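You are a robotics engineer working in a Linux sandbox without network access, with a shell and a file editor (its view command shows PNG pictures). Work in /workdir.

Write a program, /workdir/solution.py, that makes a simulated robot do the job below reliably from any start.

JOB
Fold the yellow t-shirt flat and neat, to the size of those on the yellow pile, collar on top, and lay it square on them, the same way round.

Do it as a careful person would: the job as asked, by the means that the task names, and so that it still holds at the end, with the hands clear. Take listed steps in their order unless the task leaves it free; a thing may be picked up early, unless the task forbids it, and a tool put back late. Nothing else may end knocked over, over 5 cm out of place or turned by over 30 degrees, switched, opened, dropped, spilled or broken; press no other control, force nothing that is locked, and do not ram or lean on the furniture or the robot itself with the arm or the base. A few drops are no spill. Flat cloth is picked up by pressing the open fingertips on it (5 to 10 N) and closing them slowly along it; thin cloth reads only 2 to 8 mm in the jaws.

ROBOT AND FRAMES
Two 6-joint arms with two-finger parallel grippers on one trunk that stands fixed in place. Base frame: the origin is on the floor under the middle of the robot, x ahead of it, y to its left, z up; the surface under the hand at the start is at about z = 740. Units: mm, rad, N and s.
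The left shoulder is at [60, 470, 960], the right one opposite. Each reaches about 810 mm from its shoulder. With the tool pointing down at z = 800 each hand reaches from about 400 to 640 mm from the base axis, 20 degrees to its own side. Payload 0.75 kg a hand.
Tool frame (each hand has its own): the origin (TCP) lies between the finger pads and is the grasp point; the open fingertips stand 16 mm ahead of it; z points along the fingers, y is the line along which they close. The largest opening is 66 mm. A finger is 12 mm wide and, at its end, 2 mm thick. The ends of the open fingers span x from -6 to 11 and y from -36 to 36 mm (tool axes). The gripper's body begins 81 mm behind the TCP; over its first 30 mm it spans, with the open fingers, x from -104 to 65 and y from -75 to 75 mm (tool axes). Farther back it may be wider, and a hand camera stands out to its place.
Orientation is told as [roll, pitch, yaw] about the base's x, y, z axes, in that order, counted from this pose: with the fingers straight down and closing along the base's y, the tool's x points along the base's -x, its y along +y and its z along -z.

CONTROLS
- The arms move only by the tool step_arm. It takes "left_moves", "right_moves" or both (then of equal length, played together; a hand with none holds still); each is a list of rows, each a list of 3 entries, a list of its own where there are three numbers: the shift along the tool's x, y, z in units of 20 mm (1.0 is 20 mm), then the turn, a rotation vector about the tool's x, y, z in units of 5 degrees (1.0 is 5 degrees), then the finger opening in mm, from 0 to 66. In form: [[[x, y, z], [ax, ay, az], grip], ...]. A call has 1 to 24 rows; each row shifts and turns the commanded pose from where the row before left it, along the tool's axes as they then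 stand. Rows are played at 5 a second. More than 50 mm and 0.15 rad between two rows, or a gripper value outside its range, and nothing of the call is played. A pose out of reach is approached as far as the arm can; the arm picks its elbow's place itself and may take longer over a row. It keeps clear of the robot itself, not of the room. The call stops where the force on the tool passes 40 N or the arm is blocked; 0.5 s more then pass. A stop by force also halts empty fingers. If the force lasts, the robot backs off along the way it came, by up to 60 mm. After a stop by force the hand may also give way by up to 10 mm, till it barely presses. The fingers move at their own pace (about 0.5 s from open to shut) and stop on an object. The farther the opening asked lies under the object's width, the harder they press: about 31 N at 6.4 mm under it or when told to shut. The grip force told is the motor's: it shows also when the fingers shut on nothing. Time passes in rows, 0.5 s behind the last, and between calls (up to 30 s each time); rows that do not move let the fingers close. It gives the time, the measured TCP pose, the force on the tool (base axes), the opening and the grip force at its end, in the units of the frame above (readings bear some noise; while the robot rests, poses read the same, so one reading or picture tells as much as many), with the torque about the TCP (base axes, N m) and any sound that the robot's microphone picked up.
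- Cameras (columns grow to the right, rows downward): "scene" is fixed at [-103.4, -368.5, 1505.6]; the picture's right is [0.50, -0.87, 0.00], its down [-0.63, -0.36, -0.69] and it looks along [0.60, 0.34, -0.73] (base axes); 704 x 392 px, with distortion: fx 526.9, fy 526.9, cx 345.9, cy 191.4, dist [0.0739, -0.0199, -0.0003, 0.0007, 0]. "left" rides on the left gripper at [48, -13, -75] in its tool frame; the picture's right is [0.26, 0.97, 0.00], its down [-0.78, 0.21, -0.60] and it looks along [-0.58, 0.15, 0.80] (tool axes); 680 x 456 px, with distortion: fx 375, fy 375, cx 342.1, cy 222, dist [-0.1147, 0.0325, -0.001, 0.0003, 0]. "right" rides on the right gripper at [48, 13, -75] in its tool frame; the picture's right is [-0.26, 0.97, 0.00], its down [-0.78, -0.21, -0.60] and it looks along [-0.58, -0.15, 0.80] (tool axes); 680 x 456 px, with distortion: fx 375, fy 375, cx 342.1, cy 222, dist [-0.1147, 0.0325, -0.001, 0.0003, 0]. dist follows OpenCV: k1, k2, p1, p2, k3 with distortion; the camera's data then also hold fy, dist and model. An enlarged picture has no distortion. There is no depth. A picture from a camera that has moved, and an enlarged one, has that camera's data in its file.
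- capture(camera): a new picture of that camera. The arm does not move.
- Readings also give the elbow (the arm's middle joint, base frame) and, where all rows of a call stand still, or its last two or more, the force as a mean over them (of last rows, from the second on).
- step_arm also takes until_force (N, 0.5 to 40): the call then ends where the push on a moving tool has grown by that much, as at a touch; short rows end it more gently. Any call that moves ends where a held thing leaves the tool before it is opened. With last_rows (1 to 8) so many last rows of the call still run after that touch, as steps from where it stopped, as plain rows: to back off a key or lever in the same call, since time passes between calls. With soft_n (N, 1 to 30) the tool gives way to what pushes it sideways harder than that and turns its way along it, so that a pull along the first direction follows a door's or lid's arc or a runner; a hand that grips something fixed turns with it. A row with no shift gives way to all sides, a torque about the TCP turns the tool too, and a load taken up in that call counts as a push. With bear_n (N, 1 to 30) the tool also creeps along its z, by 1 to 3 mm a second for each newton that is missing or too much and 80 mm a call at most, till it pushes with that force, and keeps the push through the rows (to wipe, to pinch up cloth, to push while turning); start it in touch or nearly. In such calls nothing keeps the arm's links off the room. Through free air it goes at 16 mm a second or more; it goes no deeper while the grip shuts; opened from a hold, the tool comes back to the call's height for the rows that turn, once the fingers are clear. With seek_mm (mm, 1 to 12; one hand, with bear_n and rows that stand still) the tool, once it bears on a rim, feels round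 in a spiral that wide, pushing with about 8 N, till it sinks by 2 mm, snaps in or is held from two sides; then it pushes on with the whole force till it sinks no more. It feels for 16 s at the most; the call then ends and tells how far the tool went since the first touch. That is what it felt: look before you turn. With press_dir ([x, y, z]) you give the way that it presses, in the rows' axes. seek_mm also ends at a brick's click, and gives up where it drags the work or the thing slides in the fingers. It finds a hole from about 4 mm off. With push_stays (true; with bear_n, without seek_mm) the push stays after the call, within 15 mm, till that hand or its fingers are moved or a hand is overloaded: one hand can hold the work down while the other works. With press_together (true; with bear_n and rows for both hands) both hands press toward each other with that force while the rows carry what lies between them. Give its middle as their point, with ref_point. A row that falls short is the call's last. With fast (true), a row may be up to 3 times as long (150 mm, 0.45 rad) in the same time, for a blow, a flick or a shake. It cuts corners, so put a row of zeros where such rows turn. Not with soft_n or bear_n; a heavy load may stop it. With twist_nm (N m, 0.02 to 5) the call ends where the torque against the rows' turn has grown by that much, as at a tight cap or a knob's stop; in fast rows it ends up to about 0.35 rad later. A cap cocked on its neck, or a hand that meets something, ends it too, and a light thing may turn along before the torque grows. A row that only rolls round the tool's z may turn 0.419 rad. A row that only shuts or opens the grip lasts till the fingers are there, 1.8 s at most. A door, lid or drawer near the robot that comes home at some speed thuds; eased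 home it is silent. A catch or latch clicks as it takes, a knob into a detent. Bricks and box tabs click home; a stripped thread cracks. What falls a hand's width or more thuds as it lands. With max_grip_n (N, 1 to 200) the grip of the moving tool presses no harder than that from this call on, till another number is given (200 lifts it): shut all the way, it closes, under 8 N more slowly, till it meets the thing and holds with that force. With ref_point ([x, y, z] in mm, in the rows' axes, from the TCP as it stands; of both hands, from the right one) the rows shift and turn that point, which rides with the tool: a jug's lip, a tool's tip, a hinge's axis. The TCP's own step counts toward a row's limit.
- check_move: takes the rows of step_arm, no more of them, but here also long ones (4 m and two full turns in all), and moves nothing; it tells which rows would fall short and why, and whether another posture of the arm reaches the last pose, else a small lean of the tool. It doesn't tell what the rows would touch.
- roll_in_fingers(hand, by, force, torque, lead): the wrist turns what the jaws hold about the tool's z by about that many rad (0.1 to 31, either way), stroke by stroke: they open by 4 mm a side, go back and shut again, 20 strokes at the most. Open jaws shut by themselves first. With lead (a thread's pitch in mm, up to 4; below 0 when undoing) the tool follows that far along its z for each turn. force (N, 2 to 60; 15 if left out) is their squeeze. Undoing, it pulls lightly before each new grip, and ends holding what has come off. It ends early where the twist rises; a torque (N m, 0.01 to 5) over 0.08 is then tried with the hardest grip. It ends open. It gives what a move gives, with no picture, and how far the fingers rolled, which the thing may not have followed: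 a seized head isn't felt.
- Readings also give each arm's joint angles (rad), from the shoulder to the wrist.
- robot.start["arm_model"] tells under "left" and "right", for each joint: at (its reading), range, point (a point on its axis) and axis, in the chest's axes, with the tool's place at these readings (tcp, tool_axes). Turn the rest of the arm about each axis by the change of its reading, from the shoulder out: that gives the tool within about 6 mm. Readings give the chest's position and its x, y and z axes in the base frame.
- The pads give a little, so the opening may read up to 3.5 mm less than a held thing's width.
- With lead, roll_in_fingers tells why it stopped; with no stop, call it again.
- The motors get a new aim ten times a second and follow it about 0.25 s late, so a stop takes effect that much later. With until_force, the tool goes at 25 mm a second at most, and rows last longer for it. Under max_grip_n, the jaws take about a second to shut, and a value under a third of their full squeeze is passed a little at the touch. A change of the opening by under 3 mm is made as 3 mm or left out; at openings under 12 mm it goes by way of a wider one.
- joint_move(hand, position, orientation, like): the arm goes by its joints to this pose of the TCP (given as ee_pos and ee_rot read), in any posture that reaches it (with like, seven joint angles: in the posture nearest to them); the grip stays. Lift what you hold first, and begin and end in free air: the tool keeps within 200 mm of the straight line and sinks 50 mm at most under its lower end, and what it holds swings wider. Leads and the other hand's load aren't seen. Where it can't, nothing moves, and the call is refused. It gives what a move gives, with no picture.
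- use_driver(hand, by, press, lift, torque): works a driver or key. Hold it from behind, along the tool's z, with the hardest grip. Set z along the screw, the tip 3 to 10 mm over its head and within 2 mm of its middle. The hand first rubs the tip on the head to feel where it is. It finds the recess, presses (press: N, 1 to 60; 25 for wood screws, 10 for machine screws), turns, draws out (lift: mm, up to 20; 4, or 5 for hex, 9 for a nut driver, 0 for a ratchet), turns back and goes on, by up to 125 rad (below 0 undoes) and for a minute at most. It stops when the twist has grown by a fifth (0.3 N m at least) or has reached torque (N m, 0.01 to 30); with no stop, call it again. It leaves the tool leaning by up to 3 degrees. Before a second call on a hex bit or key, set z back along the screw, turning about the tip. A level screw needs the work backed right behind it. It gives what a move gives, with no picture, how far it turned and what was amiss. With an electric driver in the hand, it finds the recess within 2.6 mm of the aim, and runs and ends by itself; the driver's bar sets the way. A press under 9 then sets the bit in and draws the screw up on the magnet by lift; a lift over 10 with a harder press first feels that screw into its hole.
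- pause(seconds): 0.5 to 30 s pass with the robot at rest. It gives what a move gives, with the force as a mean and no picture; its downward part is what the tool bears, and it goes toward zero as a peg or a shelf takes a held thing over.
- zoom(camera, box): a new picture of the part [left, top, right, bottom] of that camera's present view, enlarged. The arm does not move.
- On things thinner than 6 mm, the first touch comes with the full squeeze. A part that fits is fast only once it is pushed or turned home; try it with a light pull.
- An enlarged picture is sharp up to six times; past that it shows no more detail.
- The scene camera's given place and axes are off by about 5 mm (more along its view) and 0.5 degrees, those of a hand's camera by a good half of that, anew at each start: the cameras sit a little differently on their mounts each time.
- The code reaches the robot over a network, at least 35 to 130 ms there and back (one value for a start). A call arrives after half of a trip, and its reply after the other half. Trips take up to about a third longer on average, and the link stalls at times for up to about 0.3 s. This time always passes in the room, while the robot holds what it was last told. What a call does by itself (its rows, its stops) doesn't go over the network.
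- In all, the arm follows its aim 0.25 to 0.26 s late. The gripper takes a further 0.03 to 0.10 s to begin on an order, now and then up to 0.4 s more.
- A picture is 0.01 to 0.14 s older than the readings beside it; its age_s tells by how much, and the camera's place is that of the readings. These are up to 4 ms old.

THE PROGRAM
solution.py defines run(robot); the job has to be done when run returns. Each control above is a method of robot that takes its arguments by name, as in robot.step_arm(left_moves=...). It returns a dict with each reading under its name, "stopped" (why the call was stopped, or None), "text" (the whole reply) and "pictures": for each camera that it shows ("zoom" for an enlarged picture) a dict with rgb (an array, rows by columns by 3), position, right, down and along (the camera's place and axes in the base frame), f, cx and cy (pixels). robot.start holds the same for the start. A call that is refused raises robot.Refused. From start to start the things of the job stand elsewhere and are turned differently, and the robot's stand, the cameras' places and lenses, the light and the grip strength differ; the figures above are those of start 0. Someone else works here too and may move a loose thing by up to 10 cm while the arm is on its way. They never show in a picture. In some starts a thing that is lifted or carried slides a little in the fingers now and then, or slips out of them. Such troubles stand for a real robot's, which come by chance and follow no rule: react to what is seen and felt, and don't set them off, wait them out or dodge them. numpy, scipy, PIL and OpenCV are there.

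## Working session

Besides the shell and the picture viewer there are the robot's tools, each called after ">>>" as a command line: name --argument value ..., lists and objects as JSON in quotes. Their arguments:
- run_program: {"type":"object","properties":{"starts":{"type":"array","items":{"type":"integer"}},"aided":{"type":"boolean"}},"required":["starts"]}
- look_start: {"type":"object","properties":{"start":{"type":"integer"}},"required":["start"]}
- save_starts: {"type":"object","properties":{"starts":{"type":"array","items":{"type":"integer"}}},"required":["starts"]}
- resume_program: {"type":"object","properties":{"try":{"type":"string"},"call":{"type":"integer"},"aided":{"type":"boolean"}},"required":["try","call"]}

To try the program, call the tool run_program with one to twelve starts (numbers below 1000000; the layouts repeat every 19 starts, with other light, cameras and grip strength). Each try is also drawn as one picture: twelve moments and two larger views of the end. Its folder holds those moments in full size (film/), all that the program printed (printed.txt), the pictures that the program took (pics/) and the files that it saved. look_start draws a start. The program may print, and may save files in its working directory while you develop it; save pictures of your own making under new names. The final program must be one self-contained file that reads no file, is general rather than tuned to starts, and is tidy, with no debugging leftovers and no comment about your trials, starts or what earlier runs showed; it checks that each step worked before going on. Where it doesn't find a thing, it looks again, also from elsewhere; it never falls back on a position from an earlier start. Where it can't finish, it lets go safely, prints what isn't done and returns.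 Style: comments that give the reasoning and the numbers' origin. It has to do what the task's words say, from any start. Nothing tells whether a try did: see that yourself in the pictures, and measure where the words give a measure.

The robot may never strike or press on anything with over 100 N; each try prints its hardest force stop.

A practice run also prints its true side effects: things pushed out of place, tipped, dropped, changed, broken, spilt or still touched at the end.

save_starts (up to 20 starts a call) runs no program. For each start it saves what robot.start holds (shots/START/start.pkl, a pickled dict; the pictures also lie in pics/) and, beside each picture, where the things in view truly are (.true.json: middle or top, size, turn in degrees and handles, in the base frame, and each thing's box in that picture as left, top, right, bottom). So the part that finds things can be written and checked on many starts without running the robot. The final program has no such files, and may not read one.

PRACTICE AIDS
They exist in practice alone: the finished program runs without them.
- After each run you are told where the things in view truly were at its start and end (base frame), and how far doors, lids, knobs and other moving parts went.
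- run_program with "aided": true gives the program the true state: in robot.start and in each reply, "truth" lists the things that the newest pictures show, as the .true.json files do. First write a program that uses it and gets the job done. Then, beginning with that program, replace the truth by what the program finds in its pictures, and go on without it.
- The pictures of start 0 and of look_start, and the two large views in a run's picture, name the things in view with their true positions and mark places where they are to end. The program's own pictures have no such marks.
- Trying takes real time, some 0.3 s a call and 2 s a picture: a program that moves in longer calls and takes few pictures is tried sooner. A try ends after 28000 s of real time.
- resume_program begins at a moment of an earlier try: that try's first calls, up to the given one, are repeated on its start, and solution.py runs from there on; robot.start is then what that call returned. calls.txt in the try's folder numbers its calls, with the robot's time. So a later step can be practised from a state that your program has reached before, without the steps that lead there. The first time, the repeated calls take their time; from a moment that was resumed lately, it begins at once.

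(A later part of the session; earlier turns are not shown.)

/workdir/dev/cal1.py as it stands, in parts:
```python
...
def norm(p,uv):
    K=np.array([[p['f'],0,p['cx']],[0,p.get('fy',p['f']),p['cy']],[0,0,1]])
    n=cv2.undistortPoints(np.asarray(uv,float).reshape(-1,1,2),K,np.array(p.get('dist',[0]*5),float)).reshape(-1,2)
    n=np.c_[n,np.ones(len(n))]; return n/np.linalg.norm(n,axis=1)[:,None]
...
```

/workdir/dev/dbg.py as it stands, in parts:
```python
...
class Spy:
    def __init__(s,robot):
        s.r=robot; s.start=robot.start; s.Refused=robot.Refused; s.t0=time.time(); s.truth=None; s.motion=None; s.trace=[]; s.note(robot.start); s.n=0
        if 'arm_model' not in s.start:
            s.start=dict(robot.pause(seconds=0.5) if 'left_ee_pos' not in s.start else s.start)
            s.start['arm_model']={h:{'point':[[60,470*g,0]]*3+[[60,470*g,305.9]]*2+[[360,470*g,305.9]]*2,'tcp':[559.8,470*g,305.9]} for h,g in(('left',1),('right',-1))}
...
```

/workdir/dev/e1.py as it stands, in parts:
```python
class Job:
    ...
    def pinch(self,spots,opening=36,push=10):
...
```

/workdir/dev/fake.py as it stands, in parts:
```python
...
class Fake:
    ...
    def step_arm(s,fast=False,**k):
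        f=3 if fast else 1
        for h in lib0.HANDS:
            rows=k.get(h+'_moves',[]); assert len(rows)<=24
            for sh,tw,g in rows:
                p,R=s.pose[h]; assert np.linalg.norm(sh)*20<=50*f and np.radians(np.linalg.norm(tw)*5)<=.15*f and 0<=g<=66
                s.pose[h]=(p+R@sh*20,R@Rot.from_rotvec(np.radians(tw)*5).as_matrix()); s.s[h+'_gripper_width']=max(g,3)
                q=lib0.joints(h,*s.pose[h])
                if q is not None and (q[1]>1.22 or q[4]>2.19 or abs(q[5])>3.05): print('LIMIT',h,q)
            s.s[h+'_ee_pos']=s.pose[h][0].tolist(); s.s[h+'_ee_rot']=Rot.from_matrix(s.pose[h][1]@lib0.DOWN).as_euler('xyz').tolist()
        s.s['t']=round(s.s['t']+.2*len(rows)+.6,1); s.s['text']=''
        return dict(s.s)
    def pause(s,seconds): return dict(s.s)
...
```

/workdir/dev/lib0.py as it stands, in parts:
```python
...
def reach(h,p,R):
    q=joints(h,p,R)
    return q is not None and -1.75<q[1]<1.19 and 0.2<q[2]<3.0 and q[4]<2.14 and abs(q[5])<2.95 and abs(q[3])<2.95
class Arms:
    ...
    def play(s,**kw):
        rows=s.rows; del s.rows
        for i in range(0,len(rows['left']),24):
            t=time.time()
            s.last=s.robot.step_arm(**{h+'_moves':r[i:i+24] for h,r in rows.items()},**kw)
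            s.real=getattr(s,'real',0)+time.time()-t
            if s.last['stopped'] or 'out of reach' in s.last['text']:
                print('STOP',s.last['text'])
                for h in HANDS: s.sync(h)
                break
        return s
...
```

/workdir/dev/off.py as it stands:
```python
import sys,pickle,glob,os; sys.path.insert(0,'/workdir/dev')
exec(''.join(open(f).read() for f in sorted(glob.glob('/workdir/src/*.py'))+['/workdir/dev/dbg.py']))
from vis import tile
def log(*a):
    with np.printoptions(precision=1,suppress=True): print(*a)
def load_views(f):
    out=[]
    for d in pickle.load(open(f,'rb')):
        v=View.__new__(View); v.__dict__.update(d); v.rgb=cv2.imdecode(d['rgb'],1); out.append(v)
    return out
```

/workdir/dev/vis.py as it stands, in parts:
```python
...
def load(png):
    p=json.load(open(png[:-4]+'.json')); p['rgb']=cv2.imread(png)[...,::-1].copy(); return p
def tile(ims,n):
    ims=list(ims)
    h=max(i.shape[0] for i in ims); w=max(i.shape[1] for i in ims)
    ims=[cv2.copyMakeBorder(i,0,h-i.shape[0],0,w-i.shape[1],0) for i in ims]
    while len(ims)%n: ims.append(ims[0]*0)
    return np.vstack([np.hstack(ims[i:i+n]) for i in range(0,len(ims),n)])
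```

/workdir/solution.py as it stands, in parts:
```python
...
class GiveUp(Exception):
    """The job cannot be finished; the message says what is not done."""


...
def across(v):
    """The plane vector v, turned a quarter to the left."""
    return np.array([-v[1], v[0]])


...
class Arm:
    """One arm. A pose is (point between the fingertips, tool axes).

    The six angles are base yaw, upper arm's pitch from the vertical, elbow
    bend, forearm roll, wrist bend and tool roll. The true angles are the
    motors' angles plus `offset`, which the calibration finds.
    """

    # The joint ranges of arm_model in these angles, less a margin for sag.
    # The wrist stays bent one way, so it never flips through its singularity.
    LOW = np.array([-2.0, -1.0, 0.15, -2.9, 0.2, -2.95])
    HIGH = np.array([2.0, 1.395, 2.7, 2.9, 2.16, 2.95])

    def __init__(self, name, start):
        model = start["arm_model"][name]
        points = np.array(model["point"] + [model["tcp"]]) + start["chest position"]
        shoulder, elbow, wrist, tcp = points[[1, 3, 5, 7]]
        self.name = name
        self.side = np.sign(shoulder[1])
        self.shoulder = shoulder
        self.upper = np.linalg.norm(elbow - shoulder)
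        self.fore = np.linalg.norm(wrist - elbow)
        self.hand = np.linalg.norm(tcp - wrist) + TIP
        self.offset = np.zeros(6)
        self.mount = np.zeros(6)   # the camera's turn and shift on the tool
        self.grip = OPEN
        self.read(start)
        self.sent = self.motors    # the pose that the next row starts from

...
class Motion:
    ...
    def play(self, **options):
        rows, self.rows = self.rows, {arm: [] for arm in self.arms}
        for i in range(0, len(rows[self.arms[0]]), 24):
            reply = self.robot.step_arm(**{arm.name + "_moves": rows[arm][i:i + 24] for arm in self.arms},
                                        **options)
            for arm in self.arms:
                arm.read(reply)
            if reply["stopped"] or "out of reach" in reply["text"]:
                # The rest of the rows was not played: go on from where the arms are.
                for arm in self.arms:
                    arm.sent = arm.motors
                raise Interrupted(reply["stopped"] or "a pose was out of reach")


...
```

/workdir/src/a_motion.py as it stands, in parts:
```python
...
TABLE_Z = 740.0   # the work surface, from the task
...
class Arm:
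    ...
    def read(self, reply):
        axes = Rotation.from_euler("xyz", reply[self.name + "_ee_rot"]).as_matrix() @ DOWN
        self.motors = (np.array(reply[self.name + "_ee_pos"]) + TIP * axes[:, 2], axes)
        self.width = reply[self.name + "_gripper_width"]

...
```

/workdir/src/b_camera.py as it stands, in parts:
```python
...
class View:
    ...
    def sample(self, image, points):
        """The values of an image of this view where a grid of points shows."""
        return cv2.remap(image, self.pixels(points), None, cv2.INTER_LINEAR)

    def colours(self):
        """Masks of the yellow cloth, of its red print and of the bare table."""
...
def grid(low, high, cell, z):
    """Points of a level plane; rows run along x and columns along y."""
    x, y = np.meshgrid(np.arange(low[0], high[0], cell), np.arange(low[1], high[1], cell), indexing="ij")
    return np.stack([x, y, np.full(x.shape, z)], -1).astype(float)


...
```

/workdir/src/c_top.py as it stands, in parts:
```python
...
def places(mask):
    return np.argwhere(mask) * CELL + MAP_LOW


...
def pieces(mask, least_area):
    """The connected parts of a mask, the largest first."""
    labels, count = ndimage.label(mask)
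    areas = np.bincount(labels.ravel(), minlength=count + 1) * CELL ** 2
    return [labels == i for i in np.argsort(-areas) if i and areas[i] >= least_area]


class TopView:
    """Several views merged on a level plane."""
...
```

View /workdir/start0/pics/000_scene.png

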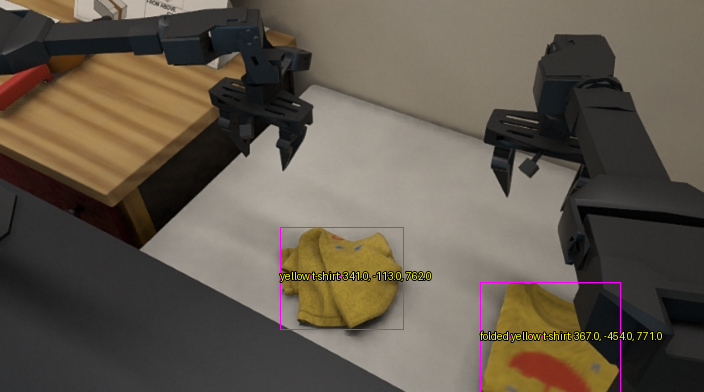

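```bash
cd /workdir && ls runs/007_start12/pics | grep scene.png; python3 - <<'E'
import sys; sys.path.insert(0,'dev')
from vis import *
import glob
fs=[f for r in ('12','0','7') for f in sorted(glob.glob(f'runs/007_start{r}/pics/*scene.png'))[1:]][:6]
cv2.imwrite('pics/a.jpg',tile([cv2.resize(cv2.imread(f),(600,334)) for f in fs],3))
a=cv2.imread('runs/007_start12/top03_lay.jpg')[130:560,90:620]; b=cv2.imread('runs/007_start12/top04_lay.jpg')[100:530,120:650]; c=cv2.imread('runs/007_start0/top03_lay.jpg')[100:530,90:620]
cv2.imwrite('pics/b.jpg',np.hstack([a,b,c]))
E
python3 -c "import scipy,numpy,cv2;print(scipy.__version__,numpy.__version__,cv2.__version__)"
```

```text
000_scene.png
057_scene.png
079_scene.png
101_scene.png
1.16.1 2.3.5 4.12.0
```

View /workdir/pics/a.jpg

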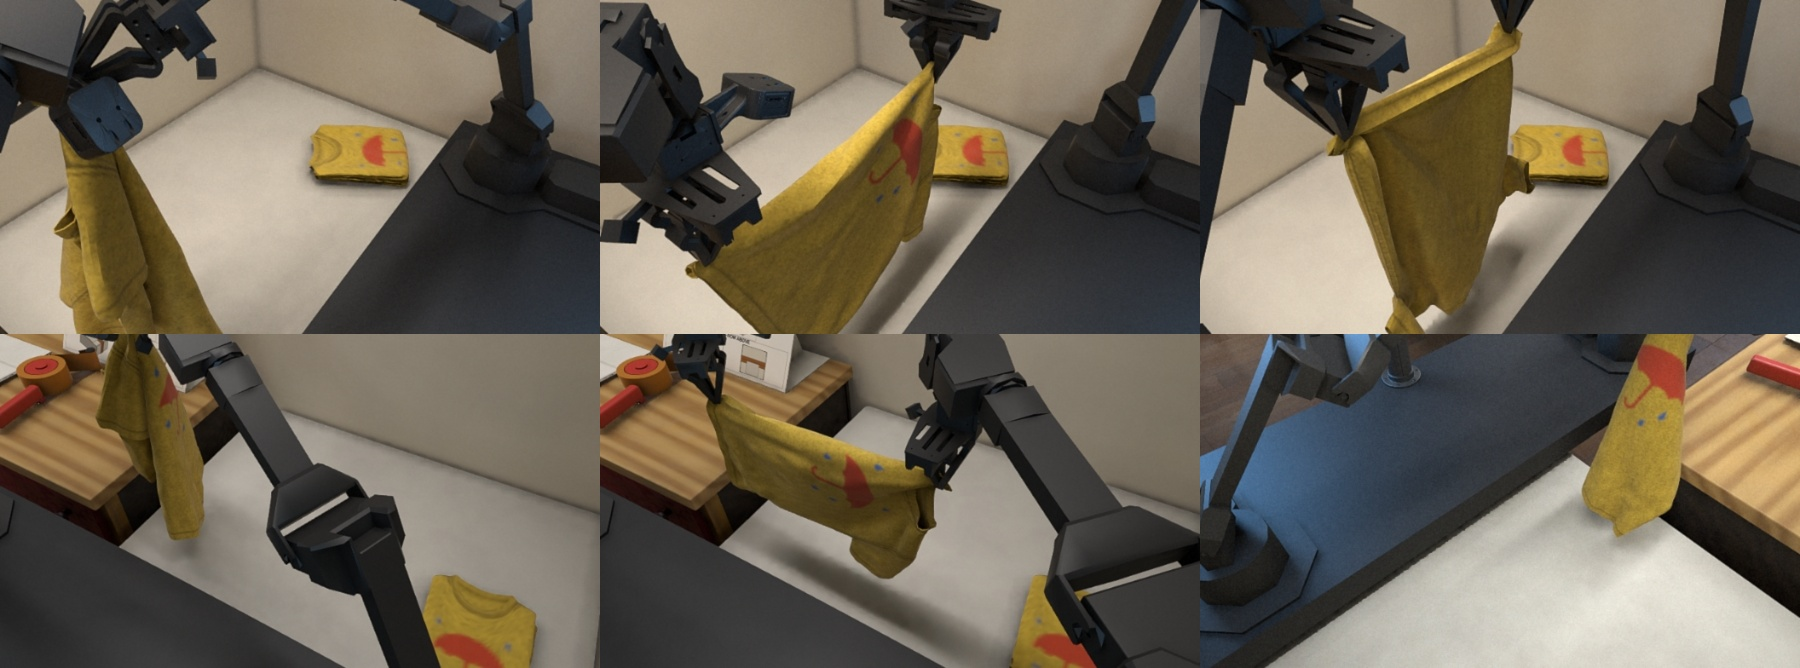

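View /workdir/pics/b.jpg

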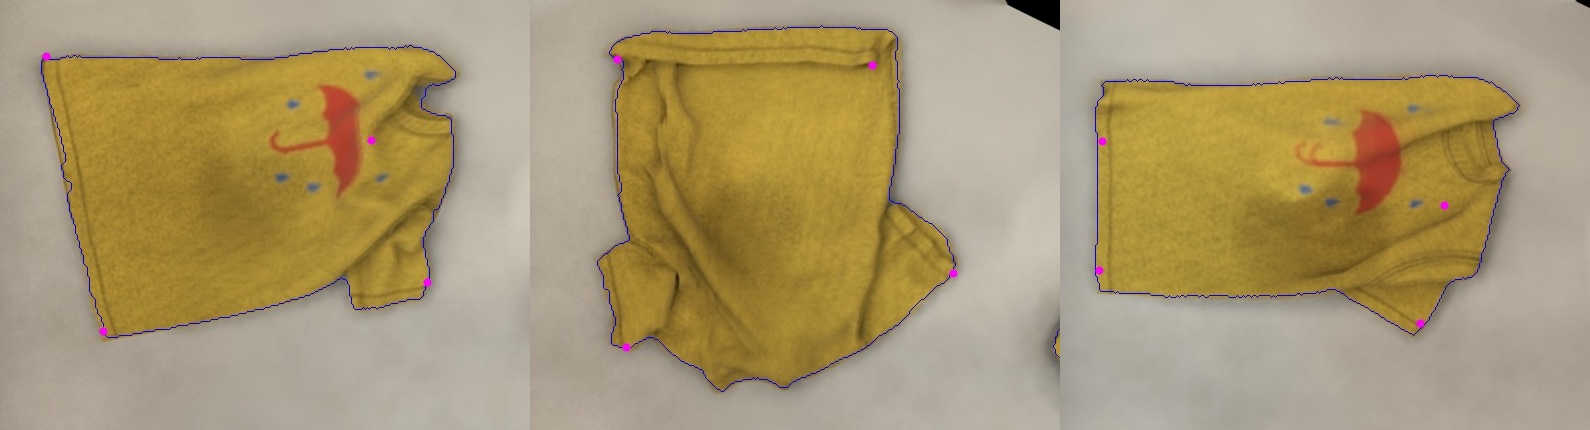

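```bash
cd /workdir && cat > /tmp/t1.py <<'E'
exec(open('/workdir/dev/off.py').read())
def relief(views,mask):
    P=places(mask); low=P.min(0)-10; high=P.max(0)+10
    hs=np.arange(-6,72,3.0); ims=[]
    for v in views:
        y,r,t=v.colours(); m=np.float32(cv2.erode(cv2.morphologyEx(np.uint8(y|r),cv2.MORPH_CLOSE,np.ones((9,9))),np.ones((3,3))))
        g=np.log(np.float32(v.rgb[...,:2]).mean(2)+5)
        blur=lambda a,s:cv2.GaussianBlur(a*m,(0,0),s)/(cv2.GaussianBlur(m,(0,0),s)+1e-6)
        d=blur(g,0.7)-blur(g,2.5); d=d/np.sqrt(blur(d*d,2.5)+1e-6)
        ims.append(np.dstack([d*m,m]))
    S=[]
    for h in hs:
        pts=grid(low,high,2.0,TABLE_Z+h)
        a=np.array([v.sample(i,pts) for v,i in zip(views,ims)])
        pr=a.sum(0)**2-(a*a).sum(0)
        pr=cv2.GaussianBlur(pr,(0,0),2.5)
        S.append(pr[...,0]/(pr[...,1]+0.5))
    S=np.array(S); k=np.clip(S.argmax(0),1,len(hs)-2)[None]
    a,b,c=[np.take_along_axis(S,k+i,0)[0] for i in(-1,0,1)]
    H=hs[k[0]]+3*np.clip((c-a)/(2*np.maximum(2*b-a-c,1e-6)),-1,1)
    return H,b,low,high
out=[]
for r,i in(('12',1),('12',2),('12',3),('12',4),('0',3),('7',2)):
    views=load_views(f'/workdir/runs/007_start{r}/views{i:02d}.pkl'); top=TopView(views); m=pieces(top.cloth,5000)[0]
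    t=time.time(); H,b,low,high=relief(views,m); print(time.time()-t,np.median(b[b>0.05]),np.percentile(H[b>0.3],[5,25,50,75,95]).round(1),m.sum()*4)
    im=cv2.applyColorMap(np.uint8(np.clip(H/50,0,1)*255),cv2.COLORMAP_TURBO); im[b<0.15]=0
    im=cv2.resize(im[::-1,::-1],None,fx=2,fy=2); c=np.zeros((420,460,3),np.uint8); c[:im.shape[0],:im.shape[1]]=im[:420,:460]; out.append(c)
cv2.imwrite('/workdir/pics/a.jpg',tile(out,3))
E
python3 /tmp/t1.py
```

```text
0.26911234855651855 0.24363746 [-0.4  9.8 33.9 42.6 54.9] 30460
0.3000030517578125 0.3172989 [-2.   4.3 12.6 22.5 49.1] 52300
0.2843050956726074 0.3900749 [-4.6 -3.3  0.4 12.2 29.5] 96432
0.31672000885009766 0.37369716 [-5.3 -3.5  4.5 12.9 23.5] 98868
0.27109766006469727 0.35399354 [ 0.8  6.9 14.1 21.  30.5] 87764
0.27652978897094727 0.3893063 [12.1 20.1 28.3 34.5 38.9] 47648
```

View /workdir/pics/a.jpg

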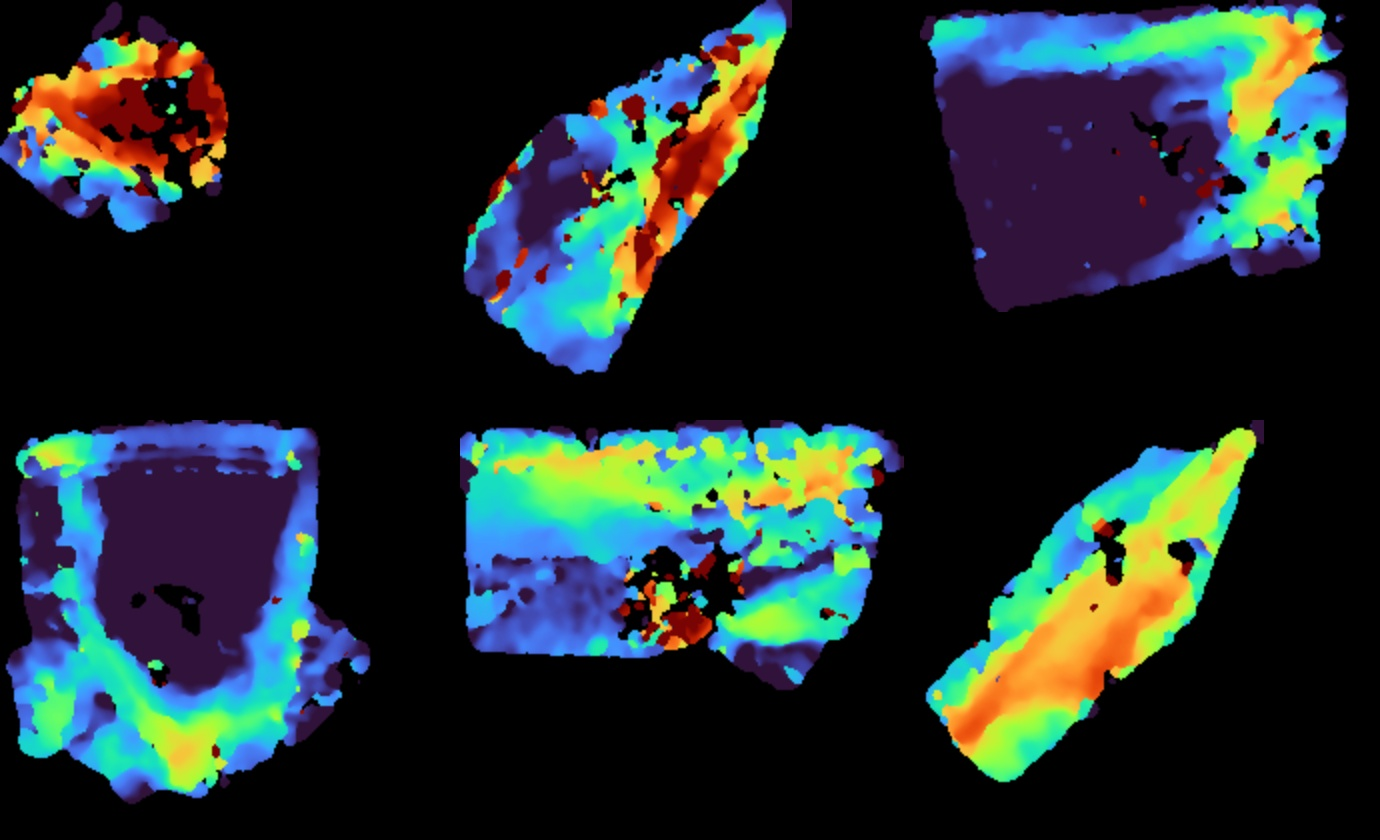

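```bash
cd /workdir && mkdir -p old && cp -r src old/src1 && cat > src/a_motion.py <<'E'
import itertools
from dataclasses import dataclass

import cv2
import numpy as np
from scipy import ndimage
from scipy.optimize import least_squares, minimize
from scipy.spatial import cKDTree
from scipy.spatial.transform import Rotation

HANDS = ("left", "right")
TABLE_Z = 740.0   # the work surface, from the task
TIP = 16.0        # the fingertips stand this far ahead of the TCP
OPEN = 66.0
AHEAD, LEFT, UP = np.eye(3)
DOWN = np.diag([-1.0, 1.0, -1.0])   # tool axes at roll = pitch = yaw = 0


class GiveUp(Exception):
    """The job cannot be finished; the message says what is not done."""


class Interrupted(Exception):
    """A step failed in a way that a new look may mend."""


class Unreachable(Interrupted):
    """No safe way was found for a move; nothing of it has been played."""


# ---------------------------------------------------------------- geometry

def length(v):
    return np.linalg.norm(v, axis=-1)


def unit(v):
    v = np.asarray(v, float)
    return v / np.maximum(length(v), 1e-9)[..., None]


def heading(v):
    return np.arctan2(v[..., 1], v[..., 0])


def direction(angle):
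    return np.stack([np.cos(angle), np.sin(angle)], -1)


def across(v):
    """The plane vector v, turned a quarter to the left."""
    return np.stack([-v[..., 1], v[..., 0]], -1)


def wrap(angle, period=2 * np.pi):
    return (angle + period / 2) % period - period / 2


def above(xy, height):
    return np.array([xy[0], xy[1], TABLE_Z + height])


def turn(rotvecs):
    rotvecs = np.asarray(rotvecs, float)
    return Rotation.from_rotvec(rotvecs.reshape(-1, 3)).as_matrix().reshape(rotvecs.shape + (3,))


def about(axis, angles):
    return turn(np.multiply.outer(angles, axis))


def rotvec(matrix):
    return Rotation.from_matrix(matrix).as_rotvec()


def tool_axes(yaw, lean=0.0, tilt=0.0):
    """Fingers down, then swung toward the yaw (lean) and to its left (tilt).

    Leaning keeps the closing line level; tilting does not.
    """
    swing = np.multiply.outer(tilt, AHEAD) - np.multiply.outer(lean, LEFT)
    return about(UP, yaw) @ turn(swing) @ DOWN


def between(first, second, share):
    return (first[0] + share * (second[0] - first[0]),
            first[1] @ turn(share * rotvec(first[1].T @ second[1])))


# -------------------------------------------------------------------- arms

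class Arm:
    """One arm. A pose is (point between the fingertips, tool axes).

    The six angles are base yaw, upper arm's pitch from the vertical, elbow
    bend, forearm roll, wrist bend and tool roll. The true angles are the
    motors' angles plus `offset`, which the calibration finds. The methods
    take whole arrays of poses as well.
    """

    # The joint ranges of arm_model in these angles, less a margin for sag.
    # Elbow and wrist stay bent, so they never pass through a singularity.
    LOW = np.array([-2.0, -1.0, 0.38, -2.9, 0.25, -2.95])
    HIGH = np.array([2.0, 1.38, 2.7, 2.9, 2.14, 2.95])

    # Balls that cover the hand, as (x, y, z from the fingertips, radius):
    # fingers, both ends of their rail, motor, camera, palm and wrist.
    HAND_BALLS = np.array([(0, 0, -45, 28), (0, 50, -112, 36), (0, -50, -112, 36), (-80, 0, -115, 40),
                           (48, 0, -95, 22), (0, 0, -165, 38), (0, 0, -216, 38)], float)
    FOREARM_BALLS = np.array([0.17, 0.35, 0.55, 0.77, 1.0])   # from wrist to elbow
    RADII = np.r_[HAND_BALLS[:, 3], np.full(len(FOREARM_BALLS), 33)]

    def __init__(self, name, start):
        model = start["arm_model"][name]
        points = np.array(model["point"] + [model["tcp"]]) + start["chest position"]
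        shoulder, elbow, wrist, tcp = points[[1, 3, 5, 7]]
        self.name = name
        self.side = np.sign(shoulder[1])
        self.shoulder = shoulder
        self.upper = length(elbow - shoulder)
        self.fore = length(wrist - elbow)
        self.hand = length(tcp - wrist) + TIP
        self.offset = np.zeros(6)
        self.mount = np.zeros(6)   # the camera's turn and shift on the tool
        self.grip = OPEN
        self.read(start)
        self.sent = self.motors    # the pose that the next row starts from
        # High up before its own shoulder, the hand is out of the other's way.
        self.rest = (above((370, 400 * self.side), 420), tool_axes(-0.2 * self.side, 0.3))

    def read(self, reply):
        axes = Rotation.from_euler("xyz", reply[self.name + "_ee_rot"]).as_matrix() @ DOWN
        self.motors = (np.array(reply[self.name + "_ee_pos"]) + TIP * axes[:, 2], axes)
        self.width = reply[self.name + "_gripper_width"]

    def angles(self, pose):
        tip, axes = pose
        wrist = tip - self.hand * axes[..., 2] - self.shoulder
        a, b, c = self.upper, self.fore, length(wrist)
        bend = np.pi - np.arccos(np.clip((a * a + b * b - c * c) / (2 * a * b), -1, 1))
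        pitch = np.arccos(wrist[..., 2] / c) - np.arccos(np.clip((a * a + c * c - b * b) / (2 * a * c), -1, 1))
        forearm = about(UP, heading(wrist)) @ about(LEFT, pitch + bend - np.pi / 2)
        m = forearm.swapaxes(-1, -2) @ (axes[..., ::-1] * [1, 1, -1])
        return np.stack([heading(wrist), pitch, bend, np.arctan2(m[..., 1, 0], -m[..., 2, 0]),
                         np.arccos(np.clip(m[..., 0, 0], -1, 1)), np.arctan2(m[..., 0, 1], m[..., 0, 2])], -1)

    def elbow(self, q):
        return self.shoulder + self.upper * (about(UP, q[..., 0]) @ about(LEFT, q[..., 1]))[..., 2]

    def pose(self, q):
        forearm = about(UP, q[..., 0]) @ about(LEFT, q[..., 1] + q[..., 2] - np.pi / 2)
        m = forearm @ about(AHEAD, q[..., 3]) @ about(LEFT, q[..., 4]) @ about(AHEAD, q[..., 5])
        return self.elbow(q) + self.fore * forearm[..., 0] + self.hand * m[..., 0], m[..., ::-1] * [-1, 1, 1]

    def to_true(self, pose):
        return self.pose(self.angles(pose) + self.offset)

    def to_motors(self, pose):
        return self.pose(self.angles(pose) - self.offset)

    def allows(self, q, margin=0.0):
        q = q - self.offset
        return np.all((q > self.LOW + margin) & (q < self.HIGH - margin), axis=-1)

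    def reaches(self, pose):
        return self.allows(self.angles(pose))

    def balls(self, q):
        tip, axes = self.pose(q)
        hand = tip[..., None, :] + self.HAND_BALLS[:, :3] @ axes.swapaxes(-1, -2)
        wrist = hand[..., -1:, :]
        forearm = wrist + self.FOREARM_BALLS[:, None] * (self.elbow(q)[..., None, :] - wrist)
        return np.concatenate([hand, forearm], -2)

    @property
    def aim(self):
        return self.to_true(self.sent)

    @property
    def actual(self):
        return self.to_true(self.motors)

    @property
    def holds(self):
        # Empty jaws shut to 0; the thinnest cloth reads about 2 mm.
        return self.grip == 0 and self.width > 0.6


def gap(balls, others):
    """The least distance between the surfaces of two arms."""
    centres = length(balls[..., :, None, :] - others[..., None, :, :])
    return (centres - Arm.RADII[:, None] - Arm.RADII).min(axis=(-1, -2))


@dataclass
class Room:
    """The table's edges. Until they are seen, only high moves are made."""

    near: float = 200.0
    left: float = 180.0
    right: float = -580.0

    def clearance(self, balls):
        x, y, z = np.moveaxis(balls, -1, 0)
        height = z - TABLE_Z
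        table = height.copy()
        table[..., 0] = np.inf   # the fingers may touch it
        # A bench 140 mm higher begins just beyond the left edge, a wall beyond
        # the right one; the robot's own base plate ends at x = 170, 100 mm up.
        bench = np.hypot(np.maximum(self.left + 15 - y, 0), np.maximum(height - 145, 0))
        plate = np.hypot(np.maximum(x - 170, 0), np.maximum(height - 100, 0))
        return (np.minimum.reduce([table, bench, plate, y - self.right]) - Arm.RADII).min(axis=-1)


@dataclass
class Station:
    """A place on the way of held cloth."""

    tips: list               # (x, y, height over the table) for each holding hand
    twist: float = 0.0       # the cloth's turn about the vertical since the pinch
    lean: tuple = (0, 0)     # where the fingers should swing from the vertical, rad
    care: float = 0.1        # how much that lean matters
    step: float = 45.0       # mm a row on the way here


class Motion:
    """Plans moves clear of the room and of the other arm, and plays them."""

    MARGIN = 10.0   # mm; an arm comes to rest up to a centimetre off its command
    SWINGS = np.radians([(lean, tilt) for lean in range(-90, 91, 10) for tilt in range(-90, 91, 10)
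                         if np.hypot(lean, tilt) < 95])

    def __init__(self, robot):
        self.robot = robot
        self.room = Room()
        self.arms = [Arm(name, robot.start) for name in HANDS]

    def other(self, arm):
        return self.arms[arm is self.arms[0]]

    def play(self, rows, fast=False):
        """Play rows of {arm: (true pose, opening)}; an arm left out holds still."""
        moves = {arm: [] for arm in self.arms}
        for row in rows:
            goals = {arm: arm.to_motors(row[arm][0]) if arm in row else arm.sent for arm in self.arms}
            steps = {arm: (tip - arm.sent[0] - TIP * (axes - arm.sent[1])[:, 2], rotvec(arm.sent[1].T @ axes))
                     for arm, (tip, axes) in goals.items()}
            # A row may take 50 mm and 0.15 rad, a fast one three times that.
            size = max(max(length(shift) / 49.5, length(twist) / 0.148) for shift, twist in steps.values())
            count = max(1, int(np.ceil(size / (3 if fast else 1))))
            for arm, (shift, twist) in steps.items():
                arm.grip = float(row[arm][1]) if arm in row else arm.grip
                for i in range(count):
                    axes = arm.sent[1] @ turn(twist * i / count)
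                    moves[arm].append([(axes.T @ shift / count / 20).tolist(),
                                       (np.degrees(twist) / count / 5).tolist(), arm.grip])
                arm.sent = goals[arm]
        for i in range(0, len(moves[self.arms[0]]), 24):
            self.call({arm.name + "_moves": moves[arm][i:i + 24] for arm in self.arms}, fast)

    def call(self, moves, fast):
        try:
            reply = self.robot.step_arm(fast=fast, **moves)
            trouble = reply["stopped"] or ("out of reach" in reply["text"] and "a pose was out of reach")
        except self.robot.Refused as refusal:
            reply, trouble = self.robot.pause(seconds=0.5), str(refusal)
        for arm in self.arms:
            arm.read(reply)
            if trouble:   # the remaining rows were not played: go on from where the arms are
                arm.sent = arm.motors
        if trouble:
            raise Interrupted(trouble)

    @staticmethod
    def line(starts, goals, grip, step=45.0, fast=False):
        """Rows along straight lines between poses, about `step` mm each."""
        count = max(max(length(goals[arm][0] - starts[arm][0]) / step,
                        length(rotvec(starts[arm][1].T @ goals[arm][1])) / (0.3 if fast else 0.13))
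                    for arm in goals)
        shares = np.linspace(0, 1, max(1, int(np.ceil(count - 0.05))) + 1)[1:]
        return [{arm: (between(starts[arm], goals[arm], share), grip) for arm in goals} for share in shares]

    def swing(self, goals, grips=None):
        """Move empty hands through free air, by way of their rest if need be."""
        now = {arm: arm.angles(arm.aim) for arm in self.arms}
        end = {**now, **{arm: arm.angles(pose) for arm, pose in goals.items()}}
        rest = {arm: arm.angles(arm.rest) for arm in self.arms}
        routes = [[now, end]]
        routes += [[now, {**now, arm: end[arm]}, end] for arm in self.arms]
        routes += [[now, {**now, arm: rest[arm]}, {**end, arm: rest[arm]}, end] for arm in self.arms]
        routes += [[now, rest, end]]
        for route in routes:
            legs = [self.joint_path(a, b) for a, b in zip(route, route[1:])]
            paths = {arm: np.concatenate([[now[arm]]] + [leg[arm] for leg in legs]) for arm in self.arms}
            left, right = (arm.balls(paths[arm]) for arm in self.arms)
            room = np.minimum.reduce([gap(left, right), self.room.clearance(left), self.room.clearance(right)])
            # Fast rows cut corners, so they get twice the margin where their ends allow it.
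            if room.min() >= min(2 * self.MARGIN, room[0] - 2, room[-1] - 2):
                rows = [{arm: (arm.pose(paths[arm][i]), (grips or {}).get(arm, arm.grip)) for arm in self.arms}
                        for i in range(1, len(room))]
                return self.play(rows + [{}], fast=True)
        raise Unreachable("no free way for the hands")

    @staticmethod
    def joint_path(first, last):
        """Joint angles row by row, with the fingertips kept from dipping."""
        pace = np.array([0.14, 0.14, 0.18, 0.3, 0.25, 0.35])   # rad a row; slower where heavy
        count = max(2, int(np.ceil(max(np.max(np.abs(last[arm] - first[arm]) / pace) for arm in first))))
        paths = {}
        for arm in first:
            q = np.linspace(first[arm], last[arm], count + 1)
            tips, axes = arm.pose(q)
            tips[:, 2] = np.maximum(tips[:, 2], min(tips[0, 2], tips[-1, 2]))
            raised = arm.angles((tips, axes))
            paths[arm] = np.where(arm.allows(raised)[:, None], raised, q)[1:]
        return paths

    def plan(self, arms, closings, stations):
        """Poses of the holding hands at each station; the first is the pinch.

        The hands are planned one after the other, each keeping clear of what
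        is known of the other one, and then once more with both known.
        """
        tips = np.array([station.tips for station in stations], float) + TABLE_Z * UP
        balls = {arm: np.tile(arm.balls(arm.angles(arm.rest)), (len(stations), 1, 1)) for arm in self.arms}
        for i, arm in enumerate(arms):   # to begin with, a hand is a column over its fingers
            balls[arm] = tips[:, i, None] + np.linspace(45, 170, len(Arm.RADII))[:, None] * UP
        plans, costs = {}, {}
        for i, arm in (list(enumerate(arms)) * 2)[:2 * len(arms) - 1]:
            costs[arm], plans[arm] = self.plan_hand(arm, tips[:, i], closings[i], stations, balls[self.other(arm)])
            balls[arm] = arm.balls(plans[arm])
        return [{arm: arm.pose(plans[arm][i]) for arm in arms} for i in range(len(stations))], sum(costs.values())

    def plan_hand(self, arm, tips, closing, stations, others):
        """The cheapest joint angles along the stations, by dynamic programming.

        What costs: closing off the wanted line, leaning off the wanted way,
        and joint travel. The yaw follows the cloth, so as not to wring it.
        """
        twists = np.array([station.twist for station in stations])
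        wishes = np.array([station.lean for station in stations], float)
        cares = np.array([station.care for station in stations])
        best = (np.inf, None)
        for off, flip in itertools.product(np.radians([0, 15, -15, 30, -30, 45, -45, 65, -65, 90]), (0, np.pi)):
            if 3 * off ** 2 >= best[0]:
                break
            yaws = heading(closing) + np.pi / 2 + flip + off + twists
            axes = about(UP, yaws)[:, None] @ tool_axes(0.0, *self.SWINGS.T)
            q = arm.angles((tips[:, None], axes))
            free = arm.allows(q, 0.03)
            # Both fingers must meet the cloth, and there must be reach left to press.
            free[0] &= (self.SWINGS[:, 1] == 0) & (np.abs(self.SWINGS[:, 0]) < 0.9)
            free[0] &= arm.reaches((tips[0] - 12 * UP, axes[0])) & arm.reaches((tips[0] + 80 * UP, axes[0]))
            if not free.any(axis=1).all():
                continue
            balls = arm.balls(q[free])
            free[free] = np.minimum(self.room.clearance(balls), gap(balls, others[np.nonzero(free)[0]])) > self.MARGIN
            ahead = direction(yaws)[:, None]
            swings = self.SWINGS[:, :1] * ahead + self.SWINGS[:, 1:] * across(ahead)
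            cost = np.where(free, cares[:, None] * length(swings - wishes[:, None]) ** 2, np.inf)
            total, back = cost[0] + 3 * off ** 2, []
            for i in range(1, len(stations)):
                travel = length(q[i][:, None] - q[i - 1])
                span = max(length(tips[i] - tips[i - 1]), 30) / 100
                options = total + np.where(travel < 1.3, 0.2 * travel ** 2 / span, np.inf)
                back.append(options.argmin(axis=1))
                total = options.min(axis=1) + cost[i]
            if total.min() < best[0]:
                choice = [total.argmin()]
                for links in reversed(back):
                    choice.insert(0, links[choice[0]])
                best = (total.min(), q[np.arange(len(stations)), choice])
        if best[1] is None:
            raise Unreachable(f"the {arm.name} hand cannot follow the cloth's way")
        return best


def subdivide(stations, spacing=70.0):
    """Stations close enough that straight moves between them stay in reach."""
    dense = stations[:1]
    for a, b in zip(stations, stations[1:]):
        first, last = np.array(a.tips, float), np.array(b.tips, float)
        count = int(np.ceil(max(length(last - first).max() / max(2 * b.step, spacing), abs(b.twist - a.twist) / 0.4)))
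        for share in np.arange(1, count) / max(count, 1):
            lean = (1 - share) * np.array(a.lean) + share * np.array(b.lean)
            dense.append(Station(first + share * (last - first), a.twist + share * (b.twist - a.twist),
                                 lean, min(a.care, b.care), b.step))
        dense.append(b)
    return dense
E
python3 - <<'E'
import json,numpy as np
for s in range(19):
    T=json.load(open(f'/workdir/shots/{s}/pics/000_scene.true.json'))['things']+json.load(open(f'/workdir/shots/{s}/pics/000_right.true.json'))['things']
    p=[t for t in T if 'folded' in t['name']]
    if s==0: print(p[0]); print({t['name'] for t in T})
E
grep -h '     >' runs/007_*/log.txt | cut -c1-420 | sort | uniq | head
```

```text
{'name': 'folded yellow t-shirt', 'centre': [367.0, -454.0, 771.0], 'size': [189.0, 229.0, 21.0], 'yaw': -87.0, 'tilt': 0, 'foot_top_z': [761.0, 782.0], 'box': [480, 282, 620, 396]}
{'yellow t-shirt', 'folded yellow t-shirt'}
     > right hand out of reach, approached as far as the arm can: row 7 (row 7: the arm is stretched; short by 11.0 mm and 0.0 rad)
     > right hand out of reach, approached as far as the arm can: row 9 (row 9: the arm is stretched; short by 23.0 mm and 0.262 rad)
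     > stopped in row 14 (left hand): the force on the tool passed its limit at 40 N (the readings are from after the stop); the commanded pose is now the measured one
     > stopped in row 2 (right hand): the force on the tool passed its limit at 40 N (the readings are from after the stop); the commanded pose is now the measured one
     > stops so far: 1, the hardest at 40 N
```

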